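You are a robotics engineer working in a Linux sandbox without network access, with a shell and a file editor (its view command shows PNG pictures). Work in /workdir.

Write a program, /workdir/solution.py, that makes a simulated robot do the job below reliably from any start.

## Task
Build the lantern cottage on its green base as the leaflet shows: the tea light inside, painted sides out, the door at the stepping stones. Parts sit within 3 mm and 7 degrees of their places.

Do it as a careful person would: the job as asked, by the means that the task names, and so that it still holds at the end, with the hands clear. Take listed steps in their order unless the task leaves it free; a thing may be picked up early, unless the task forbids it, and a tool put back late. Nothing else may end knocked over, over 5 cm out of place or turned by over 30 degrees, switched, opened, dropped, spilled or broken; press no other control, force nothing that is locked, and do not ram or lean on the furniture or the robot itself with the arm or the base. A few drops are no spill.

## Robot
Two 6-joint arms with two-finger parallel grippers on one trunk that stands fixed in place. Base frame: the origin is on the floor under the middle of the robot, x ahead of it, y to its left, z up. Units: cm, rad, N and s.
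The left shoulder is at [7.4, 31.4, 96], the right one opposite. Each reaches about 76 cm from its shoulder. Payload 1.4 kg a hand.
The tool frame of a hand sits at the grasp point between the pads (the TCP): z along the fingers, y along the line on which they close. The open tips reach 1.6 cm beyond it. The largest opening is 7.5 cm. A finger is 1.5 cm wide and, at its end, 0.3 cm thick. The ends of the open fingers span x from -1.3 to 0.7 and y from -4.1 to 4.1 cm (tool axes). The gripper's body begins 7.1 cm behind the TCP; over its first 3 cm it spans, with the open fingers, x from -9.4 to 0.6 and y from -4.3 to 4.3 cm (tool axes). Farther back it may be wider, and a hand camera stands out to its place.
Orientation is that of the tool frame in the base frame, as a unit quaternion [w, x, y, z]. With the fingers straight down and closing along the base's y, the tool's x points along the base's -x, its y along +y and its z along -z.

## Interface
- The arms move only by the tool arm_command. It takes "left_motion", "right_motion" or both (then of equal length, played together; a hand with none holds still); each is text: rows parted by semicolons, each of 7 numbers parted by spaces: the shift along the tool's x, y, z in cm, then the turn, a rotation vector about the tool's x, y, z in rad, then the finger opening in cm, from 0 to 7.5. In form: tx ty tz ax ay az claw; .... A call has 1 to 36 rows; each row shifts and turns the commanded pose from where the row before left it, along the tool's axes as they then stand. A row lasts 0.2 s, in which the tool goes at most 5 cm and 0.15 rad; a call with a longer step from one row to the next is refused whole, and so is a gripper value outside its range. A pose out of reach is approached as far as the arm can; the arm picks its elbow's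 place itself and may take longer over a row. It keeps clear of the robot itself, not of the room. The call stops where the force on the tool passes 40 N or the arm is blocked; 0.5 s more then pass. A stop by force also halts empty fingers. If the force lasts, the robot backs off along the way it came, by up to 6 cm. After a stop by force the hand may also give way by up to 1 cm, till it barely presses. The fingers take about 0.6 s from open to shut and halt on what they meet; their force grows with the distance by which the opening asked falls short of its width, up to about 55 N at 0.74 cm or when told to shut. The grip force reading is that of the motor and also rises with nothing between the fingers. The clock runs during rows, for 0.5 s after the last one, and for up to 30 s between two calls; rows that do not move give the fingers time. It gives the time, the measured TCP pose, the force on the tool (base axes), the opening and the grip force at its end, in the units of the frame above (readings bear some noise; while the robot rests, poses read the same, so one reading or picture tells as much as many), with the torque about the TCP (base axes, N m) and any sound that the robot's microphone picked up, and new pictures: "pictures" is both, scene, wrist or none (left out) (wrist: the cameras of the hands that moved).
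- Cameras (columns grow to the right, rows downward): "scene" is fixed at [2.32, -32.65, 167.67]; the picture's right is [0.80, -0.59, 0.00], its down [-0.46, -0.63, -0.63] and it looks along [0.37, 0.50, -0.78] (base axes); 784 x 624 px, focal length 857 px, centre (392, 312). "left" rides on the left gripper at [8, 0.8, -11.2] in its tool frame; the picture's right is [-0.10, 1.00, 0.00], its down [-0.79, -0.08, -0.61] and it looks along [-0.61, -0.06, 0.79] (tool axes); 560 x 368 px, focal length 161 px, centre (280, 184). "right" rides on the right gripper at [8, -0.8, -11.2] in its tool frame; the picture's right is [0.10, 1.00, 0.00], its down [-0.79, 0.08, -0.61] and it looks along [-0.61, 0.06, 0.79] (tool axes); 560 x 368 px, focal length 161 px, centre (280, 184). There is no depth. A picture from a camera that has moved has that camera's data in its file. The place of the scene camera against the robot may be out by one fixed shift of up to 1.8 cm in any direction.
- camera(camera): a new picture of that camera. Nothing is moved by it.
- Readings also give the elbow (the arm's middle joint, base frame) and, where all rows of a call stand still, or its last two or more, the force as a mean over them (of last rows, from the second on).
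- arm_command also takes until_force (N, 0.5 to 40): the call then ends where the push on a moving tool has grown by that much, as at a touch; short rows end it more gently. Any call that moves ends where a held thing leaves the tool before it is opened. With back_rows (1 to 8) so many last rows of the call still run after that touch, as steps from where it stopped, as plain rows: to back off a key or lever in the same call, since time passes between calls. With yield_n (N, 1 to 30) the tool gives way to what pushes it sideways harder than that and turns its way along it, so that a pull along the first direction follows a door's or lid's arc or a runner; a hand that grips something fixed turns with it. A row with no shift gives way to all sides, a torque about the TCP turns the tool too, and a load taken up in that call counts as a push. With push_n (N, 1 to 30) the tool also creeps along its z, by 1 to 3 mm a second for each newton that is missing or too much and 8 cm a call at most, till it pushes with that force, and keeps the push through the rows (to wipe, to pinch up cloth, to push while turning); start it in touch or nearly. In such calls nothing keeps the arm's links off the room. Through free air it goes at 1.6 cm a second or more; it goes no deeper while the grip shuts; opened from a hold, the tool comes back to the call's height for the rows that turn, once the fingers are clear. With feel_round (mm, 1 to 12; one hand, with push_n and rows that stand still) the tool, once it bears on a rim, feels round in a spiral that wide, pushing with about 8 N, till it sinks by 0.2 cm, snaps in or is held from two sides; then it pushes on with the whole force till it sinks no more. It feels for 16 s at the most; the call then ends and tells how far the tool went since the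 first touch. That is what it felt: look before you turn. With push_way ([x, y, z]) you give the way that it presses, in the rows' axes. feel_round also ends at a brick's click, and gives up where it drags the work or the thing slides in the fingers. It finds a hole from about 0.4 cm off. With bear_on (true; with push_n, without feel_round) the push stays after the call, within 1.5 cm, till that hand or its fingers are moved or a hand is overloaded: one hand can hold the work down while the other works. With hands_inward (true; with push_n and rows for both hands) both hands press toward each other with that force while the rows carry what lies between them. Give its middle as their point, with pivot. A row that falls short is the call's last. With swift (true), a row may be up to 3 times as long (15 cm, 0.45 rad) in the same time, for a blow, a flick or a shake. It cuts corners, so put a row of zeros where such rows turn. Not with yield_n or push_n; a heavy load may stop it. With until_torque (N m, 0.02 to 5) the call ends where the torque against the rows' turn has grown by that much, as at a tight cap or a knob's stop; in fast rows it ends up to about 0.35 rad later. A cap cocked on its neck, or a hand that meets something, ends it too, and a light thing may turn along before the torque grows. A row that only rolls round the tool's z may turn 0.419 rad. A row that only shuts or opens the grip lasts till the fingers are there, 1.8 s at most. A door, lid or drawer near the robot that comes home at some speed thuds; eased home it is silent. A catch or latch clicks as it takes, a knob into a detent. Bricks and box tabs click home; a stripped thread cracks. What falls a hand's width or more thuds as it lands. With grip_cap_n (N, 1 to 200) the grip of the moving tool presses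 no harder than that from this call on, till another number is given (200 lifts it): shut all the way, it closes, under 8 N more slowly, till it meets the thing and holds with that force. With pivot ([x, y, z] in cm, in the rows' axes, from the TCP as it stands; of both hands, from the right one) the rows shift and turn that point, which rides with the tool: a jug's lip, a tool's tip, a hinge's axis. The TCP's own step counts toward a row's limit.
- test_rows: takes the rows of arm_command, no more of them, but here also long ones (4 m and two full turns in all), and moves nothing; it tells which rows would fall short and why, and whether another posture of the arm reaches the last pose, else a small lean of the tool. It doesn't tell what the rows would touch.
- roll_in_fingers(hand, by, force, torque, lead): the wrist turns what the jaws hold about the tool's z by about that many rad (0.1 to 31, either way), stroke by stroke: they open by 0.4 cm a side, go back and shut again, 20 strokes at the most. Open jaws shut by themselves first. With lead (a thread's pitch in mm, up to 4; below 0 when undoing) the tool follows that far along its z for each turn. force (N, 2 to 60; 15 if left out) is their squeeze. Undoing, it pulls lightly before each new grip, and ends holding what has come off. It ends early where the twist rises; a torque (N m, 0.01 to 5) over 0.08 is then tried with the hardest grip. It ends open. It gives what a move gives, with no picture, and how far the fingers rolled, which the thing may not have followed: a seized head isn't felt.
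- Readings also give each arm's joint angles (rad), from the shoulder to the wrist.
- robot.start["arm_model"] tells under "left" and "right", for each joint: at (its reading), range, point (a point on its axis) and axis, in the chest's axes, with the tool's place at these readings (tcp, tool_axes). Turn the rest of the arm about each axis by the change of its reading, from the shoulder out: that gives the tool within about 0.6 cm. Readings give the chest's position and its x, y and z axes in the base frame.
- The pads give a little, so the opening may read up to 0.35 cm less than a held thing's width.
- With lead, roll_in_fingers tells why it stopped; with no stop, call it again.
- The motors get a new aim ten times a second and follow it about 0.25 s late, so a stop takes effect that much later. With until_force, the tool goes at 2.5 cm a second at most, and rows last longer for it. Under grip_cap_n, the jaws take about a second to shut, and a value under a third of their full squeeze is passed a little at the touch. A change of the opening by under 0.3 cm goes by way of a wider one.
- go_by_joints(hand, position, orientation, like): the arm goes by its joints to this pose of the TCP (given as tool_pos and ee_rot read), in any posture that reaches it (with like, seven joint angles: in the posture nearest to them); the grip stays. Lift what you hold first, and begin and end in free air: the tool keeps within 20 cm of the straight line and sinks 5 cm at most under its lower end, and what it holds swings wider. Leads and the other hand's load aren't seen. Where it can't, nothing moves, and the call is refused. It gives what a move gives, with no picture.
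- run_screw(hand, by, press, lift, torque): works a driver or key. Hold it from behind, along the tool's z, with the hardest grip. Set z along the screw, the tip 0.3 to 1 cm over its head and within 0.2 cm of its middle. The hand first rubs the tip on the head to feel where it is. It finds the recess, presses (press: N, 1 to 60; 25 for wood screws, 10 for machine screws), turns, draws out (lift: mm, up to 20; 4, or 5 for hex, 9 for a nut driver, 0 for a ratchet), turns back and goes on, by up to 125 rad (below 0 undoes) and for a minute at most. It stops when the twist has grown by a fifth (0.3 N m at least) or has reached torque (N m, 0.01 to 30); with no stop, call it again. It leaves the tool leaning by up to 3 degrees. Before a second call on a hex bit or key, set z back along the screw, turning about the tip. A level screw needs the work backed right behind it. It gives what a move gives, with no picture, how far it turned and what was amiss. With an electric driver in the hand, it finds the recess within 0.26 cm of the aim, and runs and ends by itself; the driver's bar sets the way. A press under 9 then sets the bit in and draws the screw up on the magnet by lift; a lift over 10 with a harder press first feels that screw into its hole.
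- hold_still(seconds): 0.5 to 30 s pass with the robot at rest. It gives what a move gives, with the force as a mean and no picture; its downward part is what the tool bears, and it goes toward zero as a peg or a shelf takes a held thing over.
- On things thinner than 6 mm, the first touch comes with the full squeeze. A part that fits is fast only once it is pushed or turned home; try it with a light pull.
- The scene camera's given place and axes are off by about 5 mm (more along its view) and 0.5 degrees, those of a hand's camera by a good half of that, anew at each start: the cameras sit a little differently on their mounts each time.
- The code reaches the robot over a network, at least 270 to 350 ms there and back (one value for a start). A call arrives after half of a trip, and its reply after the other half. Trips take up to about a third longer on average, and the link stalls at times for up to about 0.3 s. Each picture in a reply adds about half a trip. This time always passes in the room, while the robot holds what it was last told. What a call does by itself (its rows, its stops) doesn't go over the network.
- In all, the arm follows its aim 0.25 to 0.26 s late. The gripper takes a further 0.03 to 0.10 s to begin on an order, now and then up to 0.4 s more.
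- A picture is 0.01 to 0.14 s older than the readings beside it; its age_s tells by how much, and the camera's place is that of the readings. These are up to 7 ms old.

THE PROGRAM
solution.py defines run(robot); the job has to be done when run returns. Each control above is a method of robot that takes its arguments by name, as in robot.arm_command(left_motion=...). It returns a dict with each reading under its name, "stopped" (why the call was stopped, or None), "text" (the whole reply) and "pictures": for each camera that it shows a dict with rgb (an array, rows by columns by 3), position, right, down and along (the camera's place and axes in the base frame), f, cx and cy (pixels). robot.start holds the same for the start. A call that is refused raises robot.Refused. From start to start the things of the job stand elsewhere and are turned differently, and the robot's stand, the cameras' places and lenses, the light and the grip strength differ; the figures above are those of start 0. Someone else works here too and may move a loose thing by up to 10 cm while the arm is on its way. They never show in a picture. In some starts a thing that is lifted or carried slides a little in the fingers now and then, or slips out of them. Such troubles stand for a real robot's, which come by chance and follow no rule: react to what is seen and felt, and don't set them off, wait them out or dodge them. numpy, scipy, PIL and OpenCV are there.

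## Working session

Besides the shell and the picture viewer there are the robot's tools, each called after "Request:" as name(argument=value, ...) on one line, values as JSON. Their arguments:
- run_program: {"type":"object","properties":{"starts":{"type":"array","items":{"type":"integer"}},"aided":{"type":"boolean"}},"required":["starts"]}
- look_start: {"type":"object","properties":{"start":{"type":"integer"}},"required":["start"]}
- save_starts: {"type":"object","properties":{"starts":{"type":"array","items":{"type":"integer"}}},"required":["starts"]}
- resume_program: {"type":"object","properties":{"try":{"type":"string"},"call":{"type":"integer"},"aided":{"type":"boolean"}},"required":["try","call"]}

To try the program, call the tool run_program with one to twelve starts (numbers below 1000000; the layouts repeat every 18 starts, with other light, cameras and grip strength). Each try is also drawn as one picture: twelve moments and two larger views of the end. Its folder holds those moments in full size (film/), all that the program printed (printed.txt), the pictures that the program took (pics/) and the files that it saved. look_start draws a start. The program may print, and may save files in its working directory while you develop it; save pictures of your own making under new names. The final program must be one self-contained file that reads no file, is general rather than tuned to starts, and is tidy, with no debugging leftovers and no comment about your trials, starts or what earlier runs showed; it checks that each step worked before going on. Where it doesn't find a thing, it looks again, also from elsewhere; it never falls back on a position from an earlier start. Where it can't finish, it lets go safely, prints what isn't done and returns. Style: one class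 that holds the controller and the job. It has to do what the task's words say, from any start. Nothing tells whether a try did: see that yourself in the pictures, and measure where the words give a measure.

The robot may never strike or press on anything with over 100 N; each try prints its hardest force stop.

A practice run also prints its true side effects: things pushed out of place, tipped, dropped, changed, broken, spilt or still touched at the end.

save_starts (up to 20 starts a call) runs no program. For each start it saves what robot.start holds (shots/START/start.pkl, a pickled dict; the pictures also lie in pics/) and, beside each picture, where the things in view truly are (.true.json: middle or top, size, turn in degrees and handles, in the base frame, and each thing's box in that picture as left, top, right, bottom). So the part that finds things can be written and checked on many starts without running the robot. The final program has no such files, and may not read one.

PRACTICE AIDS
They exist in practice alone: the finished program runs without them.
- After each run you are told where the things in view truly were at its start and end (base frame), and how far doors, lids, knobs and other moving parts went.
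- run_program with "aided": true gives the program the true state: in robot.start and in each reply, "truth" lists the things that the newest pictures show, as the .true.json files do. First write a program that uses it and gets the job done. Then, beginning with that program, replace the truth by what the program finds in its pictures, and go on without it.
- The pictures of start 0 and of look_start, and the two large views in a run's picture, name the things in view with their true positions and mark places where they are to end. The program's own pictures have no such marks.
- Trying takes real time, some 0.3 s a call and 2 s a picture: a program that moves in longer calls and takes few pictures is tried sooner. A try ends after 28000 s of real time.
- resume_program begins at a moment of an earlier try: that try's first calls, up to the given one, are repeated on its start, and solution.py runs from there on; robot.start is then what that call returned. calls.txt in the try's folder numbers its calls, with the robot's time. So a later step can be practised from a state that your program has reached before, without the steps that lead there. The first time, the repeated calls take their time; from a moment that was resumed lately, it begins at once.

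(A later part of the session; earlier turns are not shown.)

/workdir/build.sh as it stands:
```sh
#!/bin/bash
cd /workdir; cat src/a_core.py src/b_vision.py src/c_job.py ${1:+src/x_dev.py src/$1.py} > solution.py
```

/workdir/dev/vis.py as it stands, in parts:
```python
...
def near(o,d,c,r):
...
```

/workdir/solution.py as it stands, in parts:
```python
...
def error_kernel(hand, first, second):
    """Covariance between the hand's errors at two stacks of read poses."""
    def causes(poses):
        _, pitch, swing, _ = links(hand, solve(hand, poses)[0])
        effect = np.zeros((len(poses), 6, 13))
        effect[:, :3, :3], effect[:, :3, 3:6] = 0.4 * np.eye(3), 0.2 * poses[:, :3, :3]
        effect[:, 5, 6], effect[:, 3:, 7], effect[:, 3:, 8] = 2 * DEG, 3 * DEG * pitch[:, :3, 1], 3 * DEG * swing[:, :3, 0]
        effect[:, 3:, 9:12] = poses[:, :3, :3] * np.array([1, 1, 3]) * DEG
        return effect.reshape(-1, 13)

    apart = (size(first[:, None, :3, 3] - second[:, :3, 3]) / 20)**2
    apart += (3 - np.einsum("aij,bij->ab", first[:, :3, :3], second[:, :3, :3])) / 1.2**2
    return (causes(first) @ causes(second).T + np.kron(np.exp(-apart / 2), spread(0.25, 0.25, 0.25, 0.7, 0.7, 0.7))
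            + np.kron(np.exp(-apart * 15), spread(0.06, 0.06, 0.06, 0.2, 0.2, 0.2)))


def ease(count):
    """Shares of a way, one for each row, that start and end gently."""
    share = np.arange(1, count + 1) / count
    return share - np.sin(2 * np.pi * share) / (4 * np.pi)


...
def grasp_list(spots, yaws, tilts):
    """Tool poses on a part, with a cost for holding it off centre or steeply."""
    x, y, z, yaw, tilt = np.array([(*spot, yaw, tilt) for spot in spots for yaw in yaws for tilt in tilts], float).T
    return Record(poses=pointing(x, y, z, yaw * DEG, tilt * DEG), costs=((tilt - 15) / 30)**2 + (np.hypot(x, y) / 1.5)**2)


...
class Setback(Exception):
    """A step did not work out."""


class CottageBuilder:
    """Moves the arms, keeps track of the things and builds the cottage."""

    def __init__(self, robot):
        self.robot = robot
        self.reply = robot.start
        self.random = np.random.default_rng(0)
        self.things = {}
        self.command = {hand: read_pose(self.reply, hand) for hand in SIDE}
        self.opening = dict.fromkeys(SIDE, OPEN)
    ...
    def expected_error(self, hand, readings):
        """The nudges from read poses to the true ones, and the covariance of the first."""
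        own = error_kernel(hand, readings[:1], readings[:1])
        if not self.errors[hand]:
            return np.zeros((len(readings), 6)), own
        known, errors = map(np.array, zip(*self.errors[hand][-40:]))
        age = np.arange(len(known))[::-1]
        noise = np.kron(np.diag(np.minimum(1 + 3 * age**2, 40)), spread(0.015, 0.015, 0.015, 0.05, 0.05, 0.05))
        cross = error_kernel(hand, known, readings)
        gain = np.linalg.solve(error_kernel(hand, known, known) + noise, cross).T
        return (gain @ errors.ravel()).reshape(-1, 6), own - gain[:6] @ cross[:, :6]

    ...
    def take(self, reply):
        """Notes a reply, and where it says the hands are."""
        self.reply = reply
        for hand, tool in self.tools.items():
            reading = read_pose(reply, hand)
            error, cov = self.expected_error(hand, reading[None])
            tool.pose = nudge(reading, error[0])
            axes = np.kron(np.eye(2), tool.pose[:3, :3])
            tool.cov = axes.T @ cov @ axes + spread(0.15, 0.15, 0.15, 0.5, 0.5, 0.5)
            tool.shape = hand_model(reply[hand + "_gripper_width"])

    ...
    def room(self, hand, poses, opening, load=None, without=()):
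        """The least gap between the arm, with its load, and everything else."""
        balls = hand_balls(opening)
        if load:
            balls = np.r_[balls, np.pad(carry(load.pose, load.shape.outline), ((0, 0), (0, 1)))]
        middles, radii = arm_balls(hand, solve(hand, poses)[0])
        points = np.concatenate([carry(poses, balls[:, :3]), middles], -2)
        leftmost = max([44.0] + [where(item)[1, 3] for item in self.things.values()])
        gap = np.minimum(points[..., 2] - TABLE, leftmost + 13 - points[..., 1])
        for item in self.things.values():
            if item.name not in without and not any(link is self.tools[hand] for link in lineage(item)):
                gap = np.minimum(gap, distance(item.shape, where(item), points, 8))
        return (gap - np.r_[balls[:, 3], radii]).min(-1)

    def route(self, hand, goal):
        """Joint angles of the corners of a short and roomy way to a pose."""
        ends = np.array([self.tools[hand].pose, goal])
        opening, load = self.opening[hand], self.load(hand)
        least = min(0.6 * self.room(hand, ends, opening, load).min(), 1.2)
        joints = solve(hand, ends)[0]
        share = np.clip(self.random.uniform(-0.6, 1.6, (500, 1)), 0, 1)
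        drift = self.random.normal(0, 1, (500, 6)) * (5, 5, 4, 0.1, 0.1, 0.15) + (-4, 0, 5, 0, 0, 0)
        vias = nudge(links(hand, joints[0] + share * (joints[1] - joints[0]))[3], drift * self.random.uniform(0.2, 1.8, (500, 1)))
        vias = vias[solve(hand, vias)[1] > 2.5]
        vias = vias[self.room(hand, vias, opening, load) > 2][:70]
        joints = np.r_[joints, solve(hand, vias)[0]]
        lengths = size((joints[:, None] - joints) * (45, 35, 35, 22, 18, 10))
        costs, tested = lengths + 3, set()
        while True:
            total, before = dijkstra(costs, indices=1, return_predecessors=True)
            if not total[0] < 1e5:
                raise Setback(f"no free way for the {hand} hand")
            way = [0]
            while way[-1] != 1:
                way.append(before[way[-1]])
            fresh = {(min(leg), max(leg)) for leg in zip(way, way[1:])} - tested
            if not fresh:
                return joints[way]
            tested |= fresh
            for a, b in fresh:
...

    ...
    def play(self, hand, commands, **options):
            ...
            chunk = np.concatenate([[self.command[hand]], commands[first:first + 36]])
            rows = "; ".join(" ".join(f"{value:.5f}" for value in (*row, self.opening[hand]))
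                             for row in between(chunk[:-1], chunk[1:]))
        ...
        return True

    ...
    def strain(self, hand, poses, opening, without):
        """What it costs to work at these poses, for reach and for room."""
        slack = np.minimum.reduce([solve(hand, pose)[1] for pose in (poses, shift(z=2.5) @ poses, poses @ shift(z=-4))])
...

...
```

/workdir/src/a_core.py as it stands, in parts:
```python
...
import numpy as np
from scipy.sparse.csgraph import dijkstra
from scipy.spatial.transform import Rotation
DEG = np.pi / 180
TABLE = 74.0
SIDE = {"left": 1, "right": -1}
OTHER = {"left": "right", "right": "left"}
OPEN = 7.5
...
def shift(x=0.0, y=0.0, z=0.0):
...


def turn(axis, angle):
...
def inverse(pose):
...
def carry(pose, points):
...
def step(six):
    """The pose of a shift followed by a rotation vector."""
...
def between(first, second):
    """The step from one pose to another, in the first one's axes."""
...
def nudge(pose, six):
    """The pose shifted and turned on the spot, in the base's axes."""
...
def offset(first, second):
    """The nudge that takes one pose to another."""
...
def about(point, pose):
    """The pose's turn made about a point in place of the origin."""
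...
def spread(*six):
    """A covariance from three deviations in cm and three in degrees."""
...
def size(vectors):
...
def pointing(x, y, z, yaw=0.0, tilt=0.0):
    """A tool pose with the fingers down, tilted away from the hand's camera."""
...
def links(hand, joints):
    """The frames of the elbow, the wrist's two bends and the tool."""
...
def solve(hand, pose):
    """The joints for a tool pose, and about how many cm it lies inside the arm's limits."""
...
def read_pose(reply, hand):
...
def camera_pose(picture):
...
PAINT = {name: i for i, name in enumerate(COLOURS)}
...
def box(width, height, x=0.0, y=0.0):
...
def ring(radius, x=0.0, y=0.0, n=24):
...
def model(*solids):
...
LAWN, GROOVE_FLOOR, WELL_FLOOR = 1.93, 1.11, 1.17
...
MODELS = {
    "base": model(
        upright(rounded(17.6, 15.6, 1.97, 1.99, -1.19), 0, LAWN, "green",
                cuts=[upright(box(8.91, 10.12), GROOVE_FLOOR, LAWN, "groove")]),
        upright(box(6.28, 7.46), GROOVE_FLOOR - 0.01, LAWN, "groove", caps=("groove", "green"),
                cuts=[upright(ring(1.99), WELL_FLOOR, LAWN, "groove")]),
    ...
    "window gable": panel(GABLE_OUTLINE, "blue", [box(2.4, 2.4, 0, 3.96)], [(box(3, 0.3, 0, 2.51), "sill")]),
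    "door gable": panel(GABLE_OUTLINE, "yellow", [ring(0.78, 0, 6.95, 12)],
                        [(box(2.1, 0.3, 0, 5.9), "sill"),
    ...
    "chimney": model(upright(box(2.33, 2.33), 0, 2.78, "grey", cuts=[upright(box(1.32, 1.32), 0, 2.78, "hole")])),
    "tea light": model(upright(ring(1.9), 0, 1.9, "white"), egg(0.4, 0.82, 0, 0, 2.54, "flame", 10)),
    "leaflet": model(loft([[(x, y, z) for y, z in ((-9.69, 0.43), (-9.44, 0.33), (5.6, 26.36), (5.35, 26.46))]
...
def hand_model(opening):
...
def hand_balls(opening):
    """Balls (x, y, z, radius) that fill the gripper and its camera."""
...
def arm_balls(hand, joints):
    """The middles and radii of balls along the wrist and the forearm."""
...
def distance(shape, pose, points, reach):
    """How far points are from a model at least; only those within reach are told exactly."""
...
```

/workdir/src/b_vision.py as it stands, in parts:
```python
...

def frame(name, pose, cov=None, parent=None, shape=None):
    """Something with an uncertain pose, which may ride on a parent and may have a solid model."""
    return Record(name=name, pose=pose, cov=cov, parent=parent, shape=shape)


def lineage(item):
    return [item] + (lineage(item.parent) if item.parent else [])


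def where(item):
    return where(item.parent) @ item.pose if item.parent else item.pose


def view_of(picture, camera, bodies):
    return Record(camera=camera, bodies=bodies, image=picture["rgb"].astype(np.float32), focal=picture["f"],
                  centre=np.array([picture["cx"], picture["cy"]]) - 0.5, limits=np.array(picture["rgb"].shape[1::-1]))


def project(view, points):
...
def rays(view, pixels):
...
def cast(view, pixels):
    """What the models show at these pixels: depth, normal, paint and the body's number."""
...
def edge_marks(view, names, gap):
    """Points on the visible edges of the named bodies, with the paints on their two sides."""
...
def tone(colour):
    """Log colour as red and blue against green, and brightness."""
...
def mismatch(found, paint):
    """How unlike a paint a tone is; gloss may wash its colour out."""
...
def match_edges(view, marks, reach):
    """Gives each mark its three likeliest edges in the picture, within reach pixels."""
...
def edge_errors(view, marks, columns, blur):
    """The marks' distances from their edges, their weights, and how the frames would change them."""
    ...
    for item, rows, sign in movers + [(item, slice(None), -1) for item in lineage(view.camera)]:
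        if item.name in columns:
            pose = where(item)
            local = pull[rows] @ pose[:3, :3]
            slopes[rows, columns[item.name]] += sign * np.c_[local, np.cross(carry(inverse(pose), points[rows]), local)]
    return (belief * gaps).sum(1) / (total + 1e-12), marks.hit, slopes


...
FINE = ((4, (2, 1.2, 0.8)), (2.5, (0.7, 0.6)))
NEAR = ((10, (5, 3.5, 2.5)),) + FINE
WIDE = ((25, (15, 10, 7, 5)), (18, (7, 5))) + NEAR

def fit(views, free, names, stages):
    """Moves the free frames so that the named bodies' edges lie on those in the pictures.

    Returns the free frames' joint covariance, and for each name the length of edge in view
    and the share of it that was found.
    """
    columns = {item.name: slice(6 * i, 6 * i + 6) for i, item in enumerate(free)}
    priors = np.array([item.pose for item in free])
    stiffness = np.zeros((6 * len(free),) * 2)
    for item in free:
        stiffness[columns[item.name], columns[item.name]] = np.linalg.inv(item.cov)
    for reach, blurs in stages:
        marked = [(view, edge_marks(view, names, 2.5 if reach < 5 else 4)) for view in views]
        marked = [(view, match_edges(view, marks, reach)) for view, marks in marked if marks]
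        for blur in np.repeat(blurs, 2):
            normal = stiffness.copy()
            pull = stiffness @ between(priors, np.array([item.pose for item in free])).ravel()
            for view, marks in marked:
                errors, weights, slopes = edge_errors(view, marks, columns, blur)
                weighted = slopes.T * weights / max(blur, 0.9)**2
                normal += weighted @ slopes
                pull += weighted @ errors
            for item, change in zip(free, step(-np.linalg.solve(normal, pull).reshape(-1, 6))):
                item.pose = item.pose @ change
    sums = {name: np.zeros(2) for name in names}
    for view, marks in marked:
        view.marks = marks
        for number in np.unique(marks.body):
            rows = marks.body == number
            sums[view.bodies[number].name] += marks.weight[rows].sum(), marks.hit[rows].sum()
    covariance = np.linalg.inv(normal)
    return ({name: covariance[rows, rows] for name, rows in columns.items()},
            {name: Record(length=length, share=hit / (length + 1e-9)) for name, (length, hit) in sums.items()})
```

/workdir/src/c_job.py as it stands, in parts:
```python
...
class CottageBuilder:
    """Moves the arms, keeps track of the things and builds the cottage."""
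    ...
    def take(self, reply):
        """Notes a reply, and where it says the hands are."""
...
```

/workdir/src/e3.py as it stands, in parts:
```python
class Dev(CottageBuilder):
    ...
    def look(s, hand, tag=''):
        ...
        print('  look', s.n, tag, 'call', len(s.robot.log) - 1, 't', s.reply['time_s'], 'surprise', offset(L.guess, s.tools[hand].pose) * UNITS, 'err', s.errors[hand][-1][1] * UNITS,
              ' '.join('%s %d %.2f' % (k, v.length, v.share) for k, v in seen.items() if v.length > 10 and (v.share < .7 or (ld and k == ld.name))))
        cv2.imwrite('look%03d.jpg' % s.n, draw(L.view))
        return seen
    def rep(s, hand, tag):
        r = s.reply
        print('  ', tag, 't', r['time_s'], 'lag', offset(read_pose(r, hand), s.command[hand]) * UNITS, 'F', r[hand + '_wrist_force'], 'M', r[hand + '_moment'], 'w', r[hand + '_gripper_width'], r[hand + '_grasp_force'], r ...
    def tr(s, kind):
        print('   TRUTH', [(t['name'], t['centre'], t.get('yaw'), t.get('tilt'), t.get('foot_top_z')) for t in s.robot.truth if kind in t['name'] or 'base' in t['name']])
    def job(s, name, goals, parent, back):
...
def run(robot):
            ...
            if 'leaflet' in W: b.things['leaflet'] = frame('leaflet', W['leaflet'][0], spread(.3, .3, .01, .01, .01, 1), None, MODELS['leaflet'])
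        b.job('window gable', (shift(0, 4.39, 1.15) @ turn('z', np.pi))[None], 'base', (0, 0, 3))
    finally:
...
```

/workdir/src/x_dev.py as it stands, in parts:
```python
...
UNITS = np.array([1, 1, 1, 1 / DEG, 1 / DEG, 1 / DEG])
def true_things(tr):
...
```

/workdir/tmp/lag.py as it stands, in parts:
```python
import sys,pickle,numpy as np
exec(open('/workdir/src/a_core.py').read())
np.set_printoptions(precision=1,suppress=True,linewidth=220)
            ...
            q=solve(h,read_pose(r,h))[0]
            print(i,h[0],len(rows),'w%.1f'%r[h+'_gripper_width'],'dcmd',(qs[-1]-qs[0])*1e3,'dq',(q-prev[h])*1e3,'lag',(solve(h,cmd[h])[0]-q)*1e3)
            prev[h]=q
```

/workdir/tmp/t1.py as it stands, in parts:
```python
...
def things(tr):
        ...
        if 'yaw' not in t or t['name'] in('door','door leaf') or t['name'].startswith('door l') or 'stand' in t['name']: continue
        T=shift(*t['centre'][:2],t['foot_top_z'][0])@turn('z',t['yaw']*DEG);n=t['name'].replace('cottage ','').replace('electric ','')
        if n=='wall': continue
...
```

View /workdir/tmp/b.png

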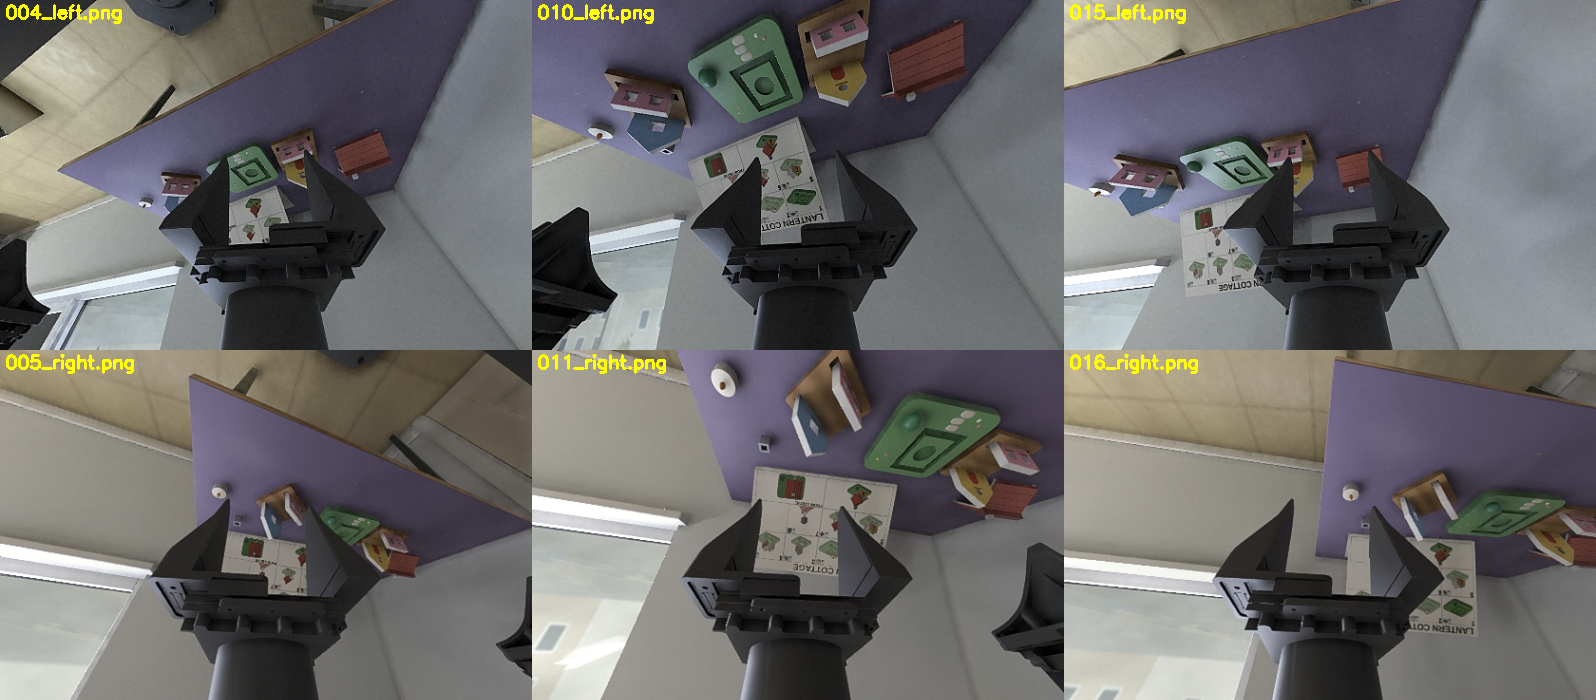

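```bash
cd /workdir && python3 - <<'E'
import re
p='src/b_vision.py'; s=open(p).read()
s=s.replace('''def view_of(picture, camera, bodies):
    return Record(camera=camera, bodies=bodies, image=picture["rgb"].astype(np.float32), focal=picture["f"],
                  centre=np.array([picture["cx"], picture["cy"]]) - 0.5, limits=np.array(picture["rgb"].shape[1::-1]))
''','''def rides_on(item, carrier):
    return any(link is carrier for link in lineage(item))


def view_of(picture, camera, bodies):
    return Record(camera=camera, bodies=bodies, image=picture["rgb"].astype(np.float32), focal=picture["f"],
                  centre=np.array([picture["cx"], picture["cy"]]) - 0.5, limits=np.array(picture["rgb"].shape[1::-1]),
                  likeness=None)


def altered(record, **changes):
    return Record(**{**vars(record), **changes})
''')
s=s.replace('''        if item.name in columns:
            pose = where(item)
            local = pull[rows] @ pose[:3, :3]
            slopes[rows, columns[item.name]] +=''','''        if id(item) in columns:
            pose = where(item)
            local = pull[rows] @ pose[:3, :3]
            slopes[rows, columns[id(item)]] +=''')
a=s.index('def fit(views')
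s=s[:a]+'''def fit(views, free, names, stages):
    """Moves the free frames so that the named bodies' edges lie on those in the pictures.

    Returns for each name the length of edge in view and the share of it that was found.
    """
    columns = {id(item): slice(6 * i, 6 * i + 6) for i, item in enumerate(free)}
    priors = np.array([item.pose for item in free])
    stiffness = block_diag(*[np.linalg.inv(item.cov) for item in free])
    for reach, blurs in stages:
        marked = [(view, edge_marks(view, names, 2.5 if reach < 5 else 4)) for view in views]
        marked = [(view, match_edges(view, marks, reach)) for view, marks in marked if marks]
        for blur in np.repeat(blurs, 2):
            normal = stiffness.copy()
            pull = stiffness @ between(priors, np.array([item.pose for item in free])).ravel()
            for view, marks in marked:
                errors, weights, slopes = edge_errors(view, marks, columns, blur)
                weighted = slopes.T * weights / max(blur, 0.9)**2
                normal += weighted @ slopes
                pull += weighted @ errors
            for item, change in zip(free, step(-np.linalg.solve(normal, pull).reshape(-1, 6))):
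                item.pose = item.pose @ change
    sums = {name: np.zeros(2) for name in names}
    for view, marks in marked:
        view.marks = marks
        for number in np.unique(marks.body):
            rows = marks.body == number
            sums[view.bodies[number].name] += marks.weight[rows].sum(), marks.hit[rows].sum()
    return {name: Record(length=length, share=hit / (length + 1e-9)) for name, (length, hit) in sums.items()}


# ---------------------------------------------------------------- searching by colour

def lattice(xs, ys):
    return np.stack(np.meshgrid(xs, ys), -1).reshape(-1, 2)


def likeness(view):
    """How well each pixel suits each paint."""
    if view.likeness is None:
        tones = tone(view.image)
        view.likeness = np.stack([np.exp(-mismatch(tones, paint) / 4) for paint in PAINT.values()], -1).astype(np.float32)
    return view.likeness


def table_top(view):
    """Points of the table's plane where the picture has the table's colour."""
    likes = likeness(view)
    mask = cv2.erode((likes.argmax(-1) == PAINT["table"]).astype(np.uint8), np.ones((5, 5)))
    _, labels, stats, _ = cv2.connectedComponentsWithStats(mask)
    pixels = np.argwhere((mask > 0) & (stats[labels, cv2.CC_STAT_AREA] > 800))[::5, ::-1]
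    camera = where(view.camera)
    ways = rays(view, pixels) @ camera[:3, :3].T
    ways = ways[ways[:, 2] < -0.35]
    return camera[:2, 3] + ways[:, :2] * (TABLE - camera[2, 3]) / ways[:, 2:]


def scorer(view, members):
    """A function that tells how much better the picture is explained with painted points at given places.

    The paint -1 stands for a point next to the members, which the other bodies should explain.
    """
    rest = altered(view, bodies=[body for body in view.bodies if not any(body is member for member in members)])
    width, height = view.limits
    depth, _, paint, _ = cast(rest, lattice(np.arange(0.5, width, 2), np.arange(0.5, height, 2)))
    depth, paint = (found.reshape(height // 2, -1).repeat(2, 0).repeat(2, 1) for found in (depth, paint))
    likes = likeness(view)
    plain = np.maximum(np.take_along_axis(likes, paint[..., None], -1), likes[..., [PAINT["table"]]])
    own = np.unique(np.concatenate([part.paints for member in members for solid in member.shape.solids
                                    for part in [solid] + solid.cuts]))
    gains = np.concatenate([likes - plain, plain - 1], -1)
    gains[..., PAINT["any"]] = gains[..., own].max(-1)
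    to_camera = inverse(where(view.camera))

    def score(points, paints):
        seen = carry(to_camera, points)
        pixels = project(view, seen) + 0.5
        inside = np.clip(pixels, 0, view.limits - 1)
        u, v = np.moveaxis(inside.astype(int), -1, 0)
        return (gains[v, u, paints] * ((pixels == inside).all(-1) & (size(seen) < depth[v, u] + 1))).sum(-1)
    return score


def silhouette(view, members, middle, radius):
    """Points on the members as the camera sees them and points just around them, with their paints."""
    pose = shift(*where(view.camera)[:3, 3])
    reach = size(middle - pose[:3, 3])
    pose[:3, :3] = Rotation.align_vectors(middle - pose[:3, 3], (0, 0, 1))[0].as_matrix()
    lens = Record(camera=frame("lens", pose), bodies=members, focal=14 * reach / radius, centre=np.full(2, 15.5))
    pixels = lattice(range(32), range(32))
    depth, _, paint, owner = cast(lens, pixels)
    own = owner >= 0
    wanted = cv2.dilate(own.astype(np.uint8).reshape(32, 32), np.ones((5, 5))).ravel() > 0
    points = carry(pose, rays(lens, pixels) * np.where(own, depth, np.minimum(depth, reach))[:, None])
    return points[wanted], np.where(own, paint, -1)[wanted]


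def search(views, item, attitudes, places):
    """The likeliest poses of a thing with its riders, among rows of attitudes and places on the table."""
    members = [body for body in views[0].bodies if rides_on(body, item)]
    scores = [scorer(view, members) for view in views]
    item.pose = np.eye(4)
    cloud = np.concatenate([carry(where(member), member.shape.outline) for member in members])
    middle = (cloud.min(0) + cloud.max(0)) / 2
    radius = size(cloud - middle).max()
    attitudes = attitudes.copy()
    attitudes[..., :2, 3] -= carry(attitudes, middle[None])[..., 0, :2]
    core = carry(attitudes.reshape(-1, 4, 4), middle + 0.75 * (cloud - middle)).reshape(-1, 3)
    core = np.random.default_rng(0).choice(core, 48)
    probes = np.r_[core, [(x, y, TABLE) for x, y in ring(1.2 * radius + 1, n=12)]]
    spots = np.pad(places, ((0, 0), (0, 1)))
    promise = sum(score(spots[:, None] + probes, np.repeat([PAINT["any"], -1], [48, 12])) for score in scores)
    around = np.pad(lattice(range(-4, 5), range(-4, 5)), ((0, 0), (0, 1))) * max(radius / 11, 0.3)
    found = []
    for _ in range(3):
        spot = spots[promise.argmax()]
        promise[size(spots - spot) < 0.5 * radius + 1.5] = -np.inf
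        for row in attitudes:
            totals = []
            for attitude in row:
                item.pose = shift(*spot) @ attitude
                shapes = [silhouette(view, members, carry(item.pose, middle[None])[0], radius) for view in views]
                totals.append(sum(score(around[:, None] + points, paints) for score, (points, paints) in zip(scores, shapes)))
            best, moves = np.max(totals, 1), around[np.argmax(totals, 1)]
            peaks = (best >= np.roll(best, 1)) & (best >= np.roll(best, -1))
            found += zip(best[peaks], shift(*(spot + moves[peaks]).T) @ row[peaks])
    return sorted(found, key=lambda entry: -entry[0])[:4]
'''
open(p,'w').write(s)
p='src/a_core.py'; s=open(p).read()
s=s.replace("from scipy.sparse","from scipy.linalg import block_diag\nfrom scipy.sparse")
open(p,'w').write(s)
E
cat > tmp/s1.py <<'E'
import sys,glob
for f in ('a_core','b_vision','c_job','x_dev'): exec(open(f'/workdir/src/{f}.py').read())
def load(run):
    log=pickle.load(open(run+'/log.pkl','rb'))
    class R: start=log[0][2]
    b=CottageBuilder(R); views=[]; W={}
    for n,kw,r in log:
        for k,v in true_things(r.get('truth') or []).items(): W.setdefault(k,v[0])
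        if n=='arm_command': b.take(r)
        if n=='camera' and kw['camera']!='scene':
            h=kw['camera']; tools={k:altered(t) for k,t in b.tools.items()}
            v=view_of(r['pictures'][h],b.cameras[h],[b.tools[h]])
            if len(views)<2: fit([v],[b.cameras[h]],[h],NEAR)
            v.camera=altered(b.cameras[h],parent=tools[h]); v.bodies=list(tools.values()); v.hand=h; v.tool=tools[h]; views.append(v)
    return b,views[:4],W
def yaws(n,span=2*np.pi,mid=0): return (shift(z=TABLE)@turn('z',mid+np.arange(n)*span/n))[None]
def mk(name,kind,pose=np.eye(4),parent=None,cov=spread(2,2,.01,.01,.01,8)):
    f=frame(name,pose,cov,parent,MODELS[kind]); f.kind=kind; return f
if __name__=='__main__':
  for run in sys.argv[1:]:
    b,views,W=load(run); t0=time.time()
    places=lattice(np.arange(20,85.),np.arange(-50,70.))
    for v in views:
        base=mk('base','base',cov=spread(4,4,.01,.01,.01,10)); vv=altered(v,bodies=v.bodies+[base]); likeness(v); vv.likeness=v.likeness
        hy=search([vv],base,yaws(24),places); out=[]
        p0=v.tool.pose
        for sc,pose in hy:
            base.pose=pose; v.tool.pose=p0
            s=fit([vv],[base,v.tool],['base'],WIDE)['base']; d=between(W['base'],base.pose)*UNITS
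            out.append('%3d L%3d %.2f (%.1f %.1f %4d)'%(sc,s.length,s.share,d[0],d[1],d[5]))
        print(run[-7:],v.hand[0],' | '.join(out))
    print(time.time()-t0)
E
python3 tmp/s1.py runs/008_start{4,11,6}
```

```text
_start4 l 134 L165 0.89 (-1.4 1.0    5) | 114 L144 0.71 (3.0 -0.8 -173) | 111 L150 0.68 (-2.2 0.7   92) | 107 L154 0.63 (0.8 5.1  -85)
_start4 r  67 L106 0.67 (4.3 -2.2  178) |  64 L127 0.67 (3.3 -2.6   93) |  62 L123 0.83 (0.3 0.4    0) |  56 L 99 0.63 (5.6 1.0  -86)
_start4 l 187 L405 0.92 (-0.0 0.5    4) | 170 L400 0.50 (4.1 -1.5 -175) | 154 L435 0.45 (-3.4 0.8   90) | 151 L390 0.51 (7.9 4.0  -81)
_start4 r 168 L474 0.89 (0.1 0.7   -1) | 155 L522 0.38 (6.9 -1.1 -179) | 137 L414 0.47 (6.6 5.3  -86) | 136 L492 0.48 (4.6 0.0   91)
4.770624399185181
start11 l 229 L266 0.89 (0.9 -0.1   -2) | 205 L245 0.57 (4.5 -2.8  177) | 158 L269 0.45 (-0.8 -0.5   83) | 154 L219 0.54 (3.3 3.6  -93)
start11 r 126 L225 0.85 (-0.0 -1.0    1) | 121 L195 0.65 (3.6 -4.1 -176) |  96 L214 0.63 (5.1 2.5  -82) |  93 L222 0.60 (2.7 -2.6   98)
start11 l 212 L315 0.92 (0.2 0.3   -2) | 187 L365 0.31 (6.2 2.2  175) | 149 L409 0.40 (2.5 0.3  -93) | 143 L361 0.32 (0.0 -0.3   84)
start11 r 183 L538 0.87 (0.2 -0.8    1) | 173 L542 0.44 (4.3 -3.2 -178) | 149 L496 0.49 (6.9 -1.1  -86) | 141 L539 0.42 (4.1 -5.0   92)
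4.4396748542785645
_start6 l 144 L144 0.91 (0.5 0.8    2) | 129 L140 0.56 (4.7 -1.3 -177) | 129 L144 0.91 (0.5 0.6    1) | 124 L164 0.72 (-0.2 0.6   -4)
_start6 r  88 L108 0.59 (0.4 0.4   87) |  78 L112 0.64 (2.2 4.1  -92) |  77 L107 0.83 (-0.8 0.6    1) |  73 L108 0.59 (0.0 0.6   88)
_start6 l 196 L410 0.87 (0.5 -0.3    2) | 179 L371 0.46 (7.7 1.8  -88) | 173 L368 0.49 (4.5 -2.5 -177) | 170 L365 0.41 (0.6 -6.8   94)
_start6 r 178 L392 0.86 (-0.3 0.4    0) | 169 L388 0.54 (3.6 -2.0 -179) | 164 L375 0.49 (-0.4 0.5   89) | 161 L319 0.44 (6.8 4.6  -88)
4.2046959400177
```

```bash
cd /workdir && python3 - <<'E'
p='src/b_vision.py'; s=open(p).read()
s=s.replace('''    """Something with an uncertain pose, which may ride on a parent and may have a solid model."""
    return Record(name=name, pose=pose, cov=cov, parent=parent, shape=shape)
''','''    """Something with an uncertain pose, which may ride on a parent and may have a solid model."""
    return Frame(name=name, pose=pose, prior=pose, cov=cov, parent=parent, shape=shape)


def expect(item, pose, cov):
    """Sets where a frame is thought to be, and how surely, in its parent's axes."""
    axes = np.kron(np.eye(2), pose[:3, :3])
    item.pose = item.prior = pose
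    item.cov = axes.T @ cov @ axes
''')
a=s.index('def frame('); b=s.index('def view_of')
s=s[:a]+'''class Frame:
    """Something with an uncertain pose, which may ride on a parent and may have a solid model."""
'''[:0]+'''def frame(name, pose, parent=None, shape=None, **more):
    """Something with an uncertain pose, which may ride on a parent and may have a solid model."""
    return Record(name=name, pose=pose, prior=pose, cov=None, parent=parent, shape=shape, **more)


def expect(item, pose, cov):
    """Sets where a frame is thought to be, and how surely, in its parent's axes."""
    axes = np.kron(np.eye(2), pose[:3, :3])
    item.pose = item.prior = pose
    item.cov = axes.T @ cov @ axes


def lineage(item):
    return [item] + (lineage(item.parent) if item.parent else [])


def where(item):
    return where(item.parent) @ item.pose if item.parent else item.pose


def rides_on(item, carrier):
    return any(link is carrier for link in lineage(item))


'''+s[b:]
s=s.replace('''def view_of(picture, camera, bodies):
    return Record(camera=camera, bodies=bodies, image=picture["rgb"].astype(np.float32), focal=picture["f"],
                  centre=np.array([picture["cx"], picture["cy"]]) - 0.5, limits=np.array(picture["rgb"].shape[1::-1]),
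                  likeness=None)
''','''def view_of(picture, camera, **more):
    return Record(camera=camera, image=picture["rgb"].astype(np.float32), likeness=None, focal=picture["f"],
                  centre=np.array([picture["cx"], picture["cy"]]) - 0.5,
                  limits=np.array(picture["rgb"].shape[1::-1]), **more)
''')
s=s.replace("priors = np.array([item.pose for item in free])","priors = np.array([item.prior for item in free])")
s=s.replace("def fit(views, free, names, stages):\n","def fit(views, free, bodies, stages):\n")
s=s.replace('''    """Moves the free frames so that the named bodies' edges lie on those in the pictures.

    Returns for each name the length of edge in view and the share of it that was found.
    """
''','''    """Moves the free frames so that the bodies' edges lie on those in the pictures.

    Returns for each body's name the length of edge in view and the share of it that was found.
    """
    names = [body.name for body in bodies]
''')
s=s.replace("        view.marks = marks\n","")
s=s.replace("    return sorted(found, key=lambda entry: -entry[0])[:4]","    return [pose for _, pose in sorted(found, key=lambda entry: -entry[0])[:4]]")
s=s.replace("    likes = likeness(view)\n    plain","    likes = likeness(view)\n    plain")
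open(p,'w').write(s)
E
cat > src/c_job.py <<'E'


# ---------------------------------------------------------------- how a hand differs from its reading

def error_kernel(hand, first, second):
    """Covariance between the hand's errors at two stacks of read poses."""
    def causes(poses):
        _, pitch, swing, _ = links(hand, solve(hand, poses)[0])
        effect = np.zeros((len(poses), 6, 12))
        effect[:, :3, :3], effect[:, :3, 3:6] = 0.4 * np.eye(3), 0.2 * poses[:, :3, :3]
        effect[:, 5, 6], effect[:, 3:, 7], effect[:, 3:, 8] = 2 * DEG, 3 * DEG * pitch[:, :3, 1], 3 * DEG * swing[:, :3, 0]
        effect[:, 3:, 9:] = poses[:, :3, :3] * np.array([1, 1, 3]) * DEG
        return effect.reshape(-1, 12)

    apart = (size(first[:, None, :3, 3] - second[:, :3, 3]) / 20)**2
    apart += (3 - np.einsum("aij,bij->ab", first[:, :3, :3], second[:, :3, :3])) / 1.2**2
    return (causes(first) @ causes(second).T + np.kron(np.exp(-apart / 2), spread(0.25, 0.25, 0.25, 0.7, 0.7, 0.7))
            + np.kron(np.exp(-apart * 15), spread(0.06, 0.06, 0.06, 0.2, 0.2, 0.2)))


def ease(count):
    """Shares of a way, one for each row, that start and end gently."""
    share = np.arange(1, count + 1) / count
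    return share - np.sin(2 * np.pi * share) / (4 * np.pi)


# ---------------------------------------------------------------- the parts and their ways into the house

def attitudes(kind, tips, yaws):
    """Poses in which a thing may rest on the table: a row of yaws for each tip about its x and y."""
    tipped = np.array([turn("x", x * DEG) @ turn("y", y * DEG) for x, y in tips])
    tipped[:, 2, 3] = TABLE - carry(tipped, MODELS[kind].points)[..., 2].min(1)
    return turn("z", np.array(yaws) * DEG) @ tipped[:, None]


def grasp_list(spots, yaws, tilts):
    """Tool poses on a part, with a cost for holding it off centre or steeply."""
    x, y, z, yaw, tilt = np.array([(*spot, yaw, tilt) for spot in spots for yaw in yaws for tilt in tilts], float).T
    return Record(poses=pointing(x, y, z, yaw * DEG, tilt * DEG), costs=((tilt - 15) / 35)**2 + (np.hypot(x, y) / 1.5)**2)


def gives(leans=(0,), twists=(0,)):
    """Small turns that a part can make where it stands as the fingers shut, with their costs."""
    lean, twist = np.array(list(product(leans, twists)), float).T
    return Record(poses=turn("z", twist * DEG) @ turn("x", lean * DEG), costs=(lean / 6)**2 + (twist / 15)**2)


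def way_in(seat, rows, corner=(1, 1), tips=(0, 0), kept=0):
    """The poses by which a part is led to a seat with one corner of its foot first.

    A row holds the share of the tipping, the corner's shift along x and y toward its own side, and
    its height. The part hovers at the first row, is aimed at the next two, and then runs through the
    rest, which slide the sunk corner against the sides that guide it. A share of the lean may be kept.
    """
    (sx, sy), (share, x, y, z) = np.sign(corner), np.transpose(rows)
    tip = turn("y", sx * tips[0] * DEG * share) @ turn("x", -sy * tips[1] * DEG * np.maximum(share, kept))
    return Record(seat=seat, poses=seat @ shift(sx * x, sy * y, z) @ about((*corner, 0), tip), cost=kept**2)


LIGHT_ROWS = [(1, -0.3, 0, 4), (1, -0.3, 0, 2), (1, -0.3, 0, 1.25),
              (1, -0.3, 0, 0.35), (1, 0.5, 0, 0.15), (0, 0.3, 0, -0.2), (0, 0, 0, -0.4)]
GABLE_ROWS = [(1, -0.35, 1.6, 4), (1, -0.35, 0.7, 2), (1, -0.35, -0.2, 1.25),
              (1, -0.35, -0.2, 0.45), (1, -0.35, 0.6, 0.3), (1, -0.35, 0.3, -0.1), (1, 0.6, 0.1, -0.2),
              (0, 0.4, 0, -0.35), (0, 0, 0, -0.45)]
WALL_ROWS = [(1, 1.8, -0.25, 4), (1, 0.9, -0.25, 2), (1, 0.5, -0.25, 1.25),
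             (1, 0.5, -0.25, 0.45), (1, 0.5, 0.6, 0.3), (1, 0.5, 0.3, -0.1), (0, 0.4, 0, -0.25),
             (0, -0.6, 0, -0.2), (0, -0.2, 0, -0.4)]
ROOF_ROWS = [(0, 0, 0, 4), (0, 0, 0, 1.9), (0, 0, 0, 1.05), (0, 0, 0, -0.35)]
CHIMNEY_ROWS = [(1, 0.2, 0.2, 4), (1, 0.2, 0.2, 2.3), (1, 0.2, 0.2, 1.55),
                (1, 0.2, 0.2, 0.85), (1, -0.2, -0.2, 0.75), (0.3, -0.1, -0.1, 0.2), (0, 0, 0, -0.15)]
TABLE_ROWS = [(0, 0, 0, 4), (0, 0, 0, 1.5), (0, 0, 0, 0.6), (0, 0, 0, -0.2)]

SIGNS = (-1, 1)
KEPT = (0, 1, 1.4)
TILTS = range(-40, 71, 10)
ALL_ROUND = range(0, 360, 15)
PANEL = Record(width=1.2, opening=4.5, carrier="base", depth=0.8, yaws=ALL_ROUND,
               tips=[(0, 0), (90, 0), (-90, 0), (0, 90), (0, -90)], gives=gives((0, -5, 5, -10, 10, -14, 14)))
GABLE = altered(PANEL, grasps=grasp_list([(0, 0, 8.3), (0, 0, 7.2), (-1.5, 0, 6.9), (1.5, 0, 6.9)], (0, 180), TILTS))
KINDS = {
    "base": Record(yaws=ALL_ROUND, tips=[(0, 0)]),
    "stand": Record(yaws=ALL_ROUND, tips=[(0, 0)]),
    "leaflet": Record(yaws=range(-120, -59, 6), tips=[(0, 0)]),
    "tea light": Record(
        width=3.8, opening=7, carrier="base", depth=0.8, yaws=ALL_ROUND, tips=[(0, 0), (90, 0)], gives=gives(),
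        grasps=grasp_list([(0, 0, 2.4), (0, 0, 2.7)], range(0, 360, 20), range(0, 61, 10)),
        ways=[way_in(shift(z=WELL_FLOOR) @ turn("z", yaw * DEG), LIGHT_ROWS, (1.9, 0), (6, 0))
              for yaw in range(0, 360, 30)]),
    "window gable": altered(
        GABLE, ways=[way_in(shift(0, 4.39, GROOVE_FLOOR) @ turn("z", np.pi), GABLE_ROWS, (4.4 * x, 0.6 * y), (3.5, 4), kept)
                     for x, y, kept in product(SIGNS, SIGNS, KEPT)]),
    "door gable": altered(
        GABLE, ways=[way_in(shift(0, -4.39, GROOVE_FLOOR), GABLE_ROWS, (4.4 * x, -0.6), (3.5, 4), kept)
                     for x, kept in product(SIGNS, KEPT)]),
    "wall": altered(
        PANEL, grasps=grasp_list([(x, 0, 4.9) for x in (-1.2, 0, 1.2)], (0, 180), TILTS),
        ways=[way_in(shift(3.8 * x, 0, GROOVE_FLOOR) @ turn("z", x * np.pi / 2), WALL_ROWS, (-3.75 * x, 0.6 * y), (2, 4), kept)
              for x, y, kept in product(SIGNS, SIGNS, KEPT)]),
    "roof": Record(
        width=1.34, opening=4.5, carrier="base", depth=0.62, yaws=ALL_ROUND, tips=[(0, 0), (90, 0), (-90, 0)],
        gives=Record(poses=np.array([about((0, 0, 7), turn("y", lean * DEG) @ turn("z", twist * DEG))
                                     for lean, twist in product((0, -9, 9, -18, 18), (0, -15, 15))]),
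                     costs=np.array([(lean / 7)**2 + (twist / 12)**2
                                     for lean, twist in product((0, -9, 9, -18, 18), (0, -15, 15))])),
        grasps=grasp_list([(0, y, 7.95) for y in (-1.5, 0, 1.5)], (90, 270), TILTS),
        ways=[way_in(shift(z=5.68), ROOF_ROWS)]),
    "chimney": Record(
        width=2.33, opening=5.5, carrier="roof", depth=1.1, yaws=range(0, 180, 15), tips=[(0, 0), (90, 0)],
        gives=gives(twists=(0, -12, 12, -24, 24)),
        grasps=grasp_list([(0, 0, 2.0), (0, 0, 2.4)], range(0, 360, 90), range(-20, 61, 10)),
        ways=[way_in(shift(0, 3.59, 7.79) @ turn("z", yaw * DEG), CHIMNEY_ROWS, (0.66 * x, 0.66 * y), (8, 8))
              for yaw, x, y in product(range(0, 360, 90), SIGNS, SIGNS)]),
}
STEPS = [["tea light"], ["window gable"], ["first wall", "second wall"], ["door gable"], ["roof"], ["chimney"]]

# How far a thing may have strayed between two pictures.
ON_TABLE = spread(0.3, 0.3, 0.001, 0.002, 0.002, 2)
IN_PLACE = spread(0.1, 0.1, 0.02, 0.5, 0.5, 0.5)
LET_GO = spread(0.3, 0.3, 0.3, 3, 3, 3)
IN_FINGERS = spread(0.12, 0.03, 0.12, 0.3, 0.7, 0.3)
SLID = spread(1, 0.05, 1, 0.5, 10, 0.5)

PARK = {hand: pointing(26, 36 * side, 98, 0.2 * side) for hand, side in SIDE.items()}
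LOOKOUTS = [(hand, pointing(x, y * side, z, yaw * side, tilt))
            for pair in (((32, 22, 98, -0.2, 0.25), (48, 16, 100, -0.1, 0.5)),
                         ((42, 34, 96, 0, 0.35), (36, 2, 96, -0.5, 0.3)))
            for hand, side in SIDE.items() for x, y, z, yaw, tilt in pair]


def kit():
    """The things of the job, none of them found yet."""
    def thing(name, kind, pose=shift(z=TABLE), parent=None):
        things[name] = frame(name, pose, parent, MODELS[kind], kind=kind, lost=True, known=False, tried=[])
        expect(things[name], pose, IN_PLACE if parent else ON_TABLE)
        return things[name]

    things = {}
    thing("base", "base")
    for gable, wall in (("window gable", "first wall"), ("door gable", "second wall")):
        stand = thing(gable + "'s stand", "stand")
        thing(gable, gable, shift(0, 3.5, 0.7), stand)
        thing(wall, "wall", shift(0, -3.5, 0.7), stand)
    for name in ("roof", "leaflet", "tea light", "chimney"):
        thing(name, name)
    return things


def doubtful(seen):
    return seen.length > 14 and seen.share < 0.42


class Setback(Exception):
    """A step did not work out."""


class CottageBuilder:
    """Moves the arms, keeps track of the things and builds the cottage."""

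    def __init__(self, robot):
        self.robot = robot
        self.random = np.random.default_rng(0)
        self.things = kit()
        self.table = np.float32(box(70, 130, 53, 5))
        self.command = {hand: read_pose(robot.start, hand) for hand in SIDE}
        self.opening = dict.fromkeys(SIDE, OPEN)
        self.errors = {hand: [] for hand in SIDE}
        self.tools, self.cameras, self.grips = {}, {}, {}
        for hand, reading in self.command.items():
            self.grips[hand] = frame(hand + " grip", np.eye(4))
            self.cameras[hand] = frame(hand + " camera", inverse(reading) @ camera_pose(robot.start["pictures"][hand]))
            expect(self.cameras[hand], self.cameras[hand].pose, spread(0.3, 0.3, 0.3, 0.3, 0.3, 0.3))
        self.take(robot.start)

    # ------------------------------------------------------------ where the hands truly are

    def expected_error(self, hand, readings):
        """The nudges from read poses to the true ones, and the covariance of the first."""
        own = error_kernel(hand, readings[:1], readings[:1])
        if not self.errors[hand]:
            return np.zeros((len(readings), 6)), own
        known, errors = map(np.array, zip(*self.errors[hand][-40:]))
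        age = np.arange(len(known))[::-1]
        noise = np.kron(np.diag(np.minimum(1 + 3 * age**2, 40)), spread(0.015, 0.015, 0.015, 0.05, 0.05, 0.05))
        cross = error_kernel(hand, known, readings)
        gain = np.linalg.solve(error_kernel(hand, known, known) + noise, np.c_[errors.ravel(), cross[:, :6]])
        return (gain[:, 0] @ cross).reshape(-1, 6), own - cross[:, :6].T @ gain[:, 1:]

    def readings_for(self, hand, poses, rounds=3):
        readings = poses
        for _ in range(rounds):
            readings = nudge(poses, -self.expected_error(hand, readings)[0])
        return readings

    def take(self, reply):
        """Notes a reply, and where it says the hands are."""
        self.reply = reply
        for hand in SIDE:
            reading = read_pose(reply, hand)
            error, cov = self.expected_error(hand, reading[None])
            tool = frame(hand, reading, shape=hand_model(reply[hand + "_gripper_width"]), reading=reading)
            expect(tool, nudge(reading, error[0]), cov + spread(0.15, 0.15, 0.15, 0.5, 0.5, 0.5))
            self.tools[hand] = self.grips[hand].parent = tool
            self.cameras[hand] = altered(self.cameras[hand], parent=tool)

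    def load(self, hand):
        return next((item for item in self.things.values() if item.parent is self.grips[hand]), None)

    def grasp_on(self, part):
        """The tool's pose on the part that it holds."""
        return inverse(part.parent.pose @ part.pose)

    # ------------------------------------------------------------ room to move

    def room(self, hand, poses, opening, load=None, without=None):
        """The least gap between the arm, with its load, and everything else."""
        balls = hand_balls(opening)
        if load:
            balls = np.r_[balls, np.pad(carry(inverse(self.grasp_on(load)), load.shape.outline), ((0, 0), (0, 1)))]
        middles, radii = arm_balls(hand, solve(hand, poses)[0])
        points = np.concatenate([carry(poses, balls[:, :3]), middles], -2)
        gap = np.minimum(points[..., 2] - TABLE, self.table[:, 1].max() - points[..., 1])
        for item in self.things.values():
            if item.known and item is not without and not rides_on(item, self.tools[hand]):
                gap = np.minimum(gap, distance(item.shape, where(item), points, 8))
        return (gap - np.r_[balls[:, 3], radii]).min(-1)

    def route(self, hand, goal):
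        """Joint angles of the corners of a short and roomy way to a pose."""
        ends = np.array([self.tools[hand].pose, goal])
        opening, load = self.opening[hand], self.load(hand)
        tightest = self.room(hand, ends, opening, load).min()
        least = min(0.6 * tightest, tightest - 0.2, 1.2)
        joints = solve(hand, ends)[0]
        share = np.clip(self.random.uniform(-0.6, 1.6, (700, 1)), 0, 1)
        drift = self.random.normal(0, 1, (700, 6)) * (5, 5, 4, 0.1, 0.1, 0.15) + (-4, 0, 5, 0, 0, 0)
        vias = nudge(links(hand, joints[0] + share * (joints[1] - joints[0]))[3], drift * self.random.uniform(0.2, 1.8, (700, 1)))
        vias = vias[solve(hand, self.readings_for(hand, vias, 1))[1] > 2]
        vias = vias[self.room(hand, vias, opening, load) > 2][:80]
        joints = np.r_[joints, solve(hand, vias)[0]]
        lengths = size((joints[:, None] - joints) * (45, 35, 35, 22, 18, 10))
        costs, tested = lengths + 3, set()
        while True:
            total, before = dijkstra(costs, indices=1, return_predecessors=True)
            if not total[0] < 1e5:
                raise Setback(f"no free way for the {hand} hand")
            way = [0]
            while way[-1] != 1:
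                way.append(before[way[-1]])
            fresh = {(min(leg), max(leg)) for leg in zip(way, way[1:])} - tested
            if not fresh:
                return joints[way]
            tested |= fresh
            for a, b in fresh:
                poses = links(hand, np.linspace(joints[a], joints[b], int(lengths[a, b]) + 3))[3]
                room = self.room(hand, poses, opening, load)
                costs[a, b] = costs[b, a] = costs[a, b] + (np.maximum(3.5 - room, 0)**3).sum() + 1e5 * (room.min() < least)

    def standoff(self, hand, pose, opening):
        """A pose nearby with the fingers clear of the part, from which they can slide straight onto it."""
        back, up = lattice(np.arange(0, 7.1, 1), np.arange(0, 6.1, 1.5)).T
        shares = np.array([1, 0.7, 0.45, 0.2])[:, None]
        poses = shift(z=shares * up) @ pose @ shift(z=-shares * back)
        room = self.room(hand, poses, opening)
        slack = solve(hand, self.readings_for(hand, poses[0], 1))[1]
        costs = 3 * np.maximum(2.6 - room[0], 0)**2 + 10 * np.maximum(1 - room.min(0), 0)**2
        costs += np.maximum(3 - slack, 0)**2 + 50 * (slack < 0.5) + 0.1 * back + 0.15 * up
        return poses[0, costs.argmin()]

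    # ------------------------------------------------------------ moving

    def play(self, hand, commands):
        """Sends commanded poses as rows, and checks that they ran and that the load is still held."""
        for first in range(0, len(commands), 36):
            chunk = np.concatenate([[self.command[hand]], commands[first:first + 36]])
            rows = "; ".join(" ".join(f"{value:.5f}" for value in (*row, self.opening[hand]))
                             for row in between(chunk[:-1], chunk[1:]))
            self.take(self.robot.arm_command(**{hand + "_motion": rows}))
            self.command[hand] = read_pose(self.reply, hand) if self.reply["stopped"] else chunk[-1]
            load = self.load(hand)
            if load and self.reply[hand + "_gripper_width"] < 0.6 * KINDS[load.kind].width:
                self.drop(load)
            if self.reply["stopped"]:
                raise Setback(f"the {hand} arm was {self.reply['stopped']}")

    def drop(self, part):
        pose = where(part)
        part.parent, part.lost = None, True
        expect(part, shift(*pose[:2, 3], TABLE), ON_TABLE)
        raise Setback(f"the {part.name} slipped out of the fingers")

    def travel(self, hand, goal, opening=None):
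        """Goes to a pose by a free way, with the other hand parked."""
        if goal is not PARK[hand]:
            self.park(OTHER[hand])
        if opening is not None:
            self.opening[hand] = opening
        corners = self.route(hand, goal)
        commands = [self.command[hand]]
        for a, b in zip(corners, corners[1:]):
            steps = links(hand, np.linspace(a, b, 21))[3]
            steps = between(steps[:-1], steps[1:])
            count = int(20 * max(size(steps[:, :3]).max() / 2.6, size(steps[:, 3:]).max() / 0.085)) + 2
            commands += list(self.readings_for(hand, links(hand, a + ease(count)[:, None] * (b - a))[3]))
        self.play(hand, self.paced(commands, 4.5, 0.14))

    def park(self, hand):
        if size(self.tools[hand].pose[:3, 3] - PARK[hand][:3, 3]) > 6:
            self.travel(hand, PARK[hand])

    @staticmethod
    def paced(poses, stride, angle):
        """Straight steps from the first pose through the others."""
        steps = []
        for start, end in zip(poses, poses[1:]):
            way = offset(start, end)
            count = int(max(size(way[:3]) / stride, size(way[3:]) / angle)) + 1
            steps += [nudge(start, way * (i + 1) / count) for i in range(count)]
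        return steps

    def glide(self, hand, goals, pace=0.6, lag=None):
        """Goes straight through poses, making up for the arm's lag: the given one, or else the present one."""
        if lag is None:
            lag = offset(self.tools[hand].reading, self.command[hand])
        readings = self.readings_for(hand, np.reshape(goals, (-1, 4, 4)))
        commands = nudge(readings, np.tile(lag, (len(readings), 1)))
        self.play(hand, self.paced([self.command[hand], *commands], pace, 0.08 * pace))

    def rise(self, hand, goal, pace=0.8):
        self.glide(hand, goal, pace, np.array([0, 0, 0.5, 0, 0, 0]))

    def sink(self, hand, goal, pace=0.8):
        self.glide(hand, goal, pace, np.array([0, 0, -0.1, 0, 0, 0]))

    def aim(self, hand, goal, tolerance):
        """Brings the hand to a pose that is worked out anew from each picture."""
        for _ in range(4):
            self.glide(hand, shift(z=-np.clip(goal()[2, 3] - self.tools[hand].pose[2, 3], 0, 0.3)) @ goal(), 0.4)
            self.look(hand)
            miss = offset(self.tools[hand].pose, goal())
            if size(miss * (1, 1, 0.4, 4, 4, 4)) < tolerance:
                return
        if size(miss * (1, 1, 0.4, 4, 4, 4)) > 4 * tolerance:
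            raise Setback(f"the {hand} hand doesn't get to its aim")

    def set_fingers(self, hand, opening):
        self.opening[hand] = opening
        self.play(hand, [self.command[hand]])
        return self.reply[hand + "_gripper_width"]

    # ------------------------------------------------------------ looking

    def view(self, hand):
        self.take(self.robot.camera(camera=hand))
        hands = list(self.tools.values())
        return view_of(self.reply["pictures"][hand], self.cameras[hand], hands=hands, bodies=hands, tool=self.tools[hand])

    def stage(self, views, extra=()):
        """Puts the things whose places are known into the views, and returns them."""
        things = [item for item in self.things.values() if not item.lost or any(item is other for other in extra)]
        for view in views:
            view.bodies = view.hands + things
        return things

    def places(self, margin):
        """Points on the table, at least that far from its edge."""
        grid = lattice(np.arange(15.0, 90), np.arange(-60.0, 75))
        return grid[[cv2.pointPolygonTest(self.table, point, True) > margin for point in grid.tolist()]]

    def find(self, item, views, reach=np.inf, fallen=False):
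        """Searches the views for a thing on the table, with what stands on it; tells how well it was seen."""
        members = [other for other in self.things.values() if rides_on(other, item)]
        self.stage(views, members)
        before, last = altered(item), where(item)
        places = self.places(-2)
        places = places[size(places - last[:2, 3]) < reach]
        kind, item.parent, best = KINDS[item.kind], None, None
        guesses = search(views, item, attitudes(item.kind, kind.tips if fallen else kind.tips[:1], kind.yaws), places)
        for guess in guesses + [last] * (item.known and not before.parent):
            expect(item, guess, spread(3, 3, 2, 4, 4, 10) if item.kind == "base" else spread(2, 2, 0.2, 1, 1, 10))
            seen = fit(views, [item], members, WIDE if item.shape.radius > 10 else NEAR).values()
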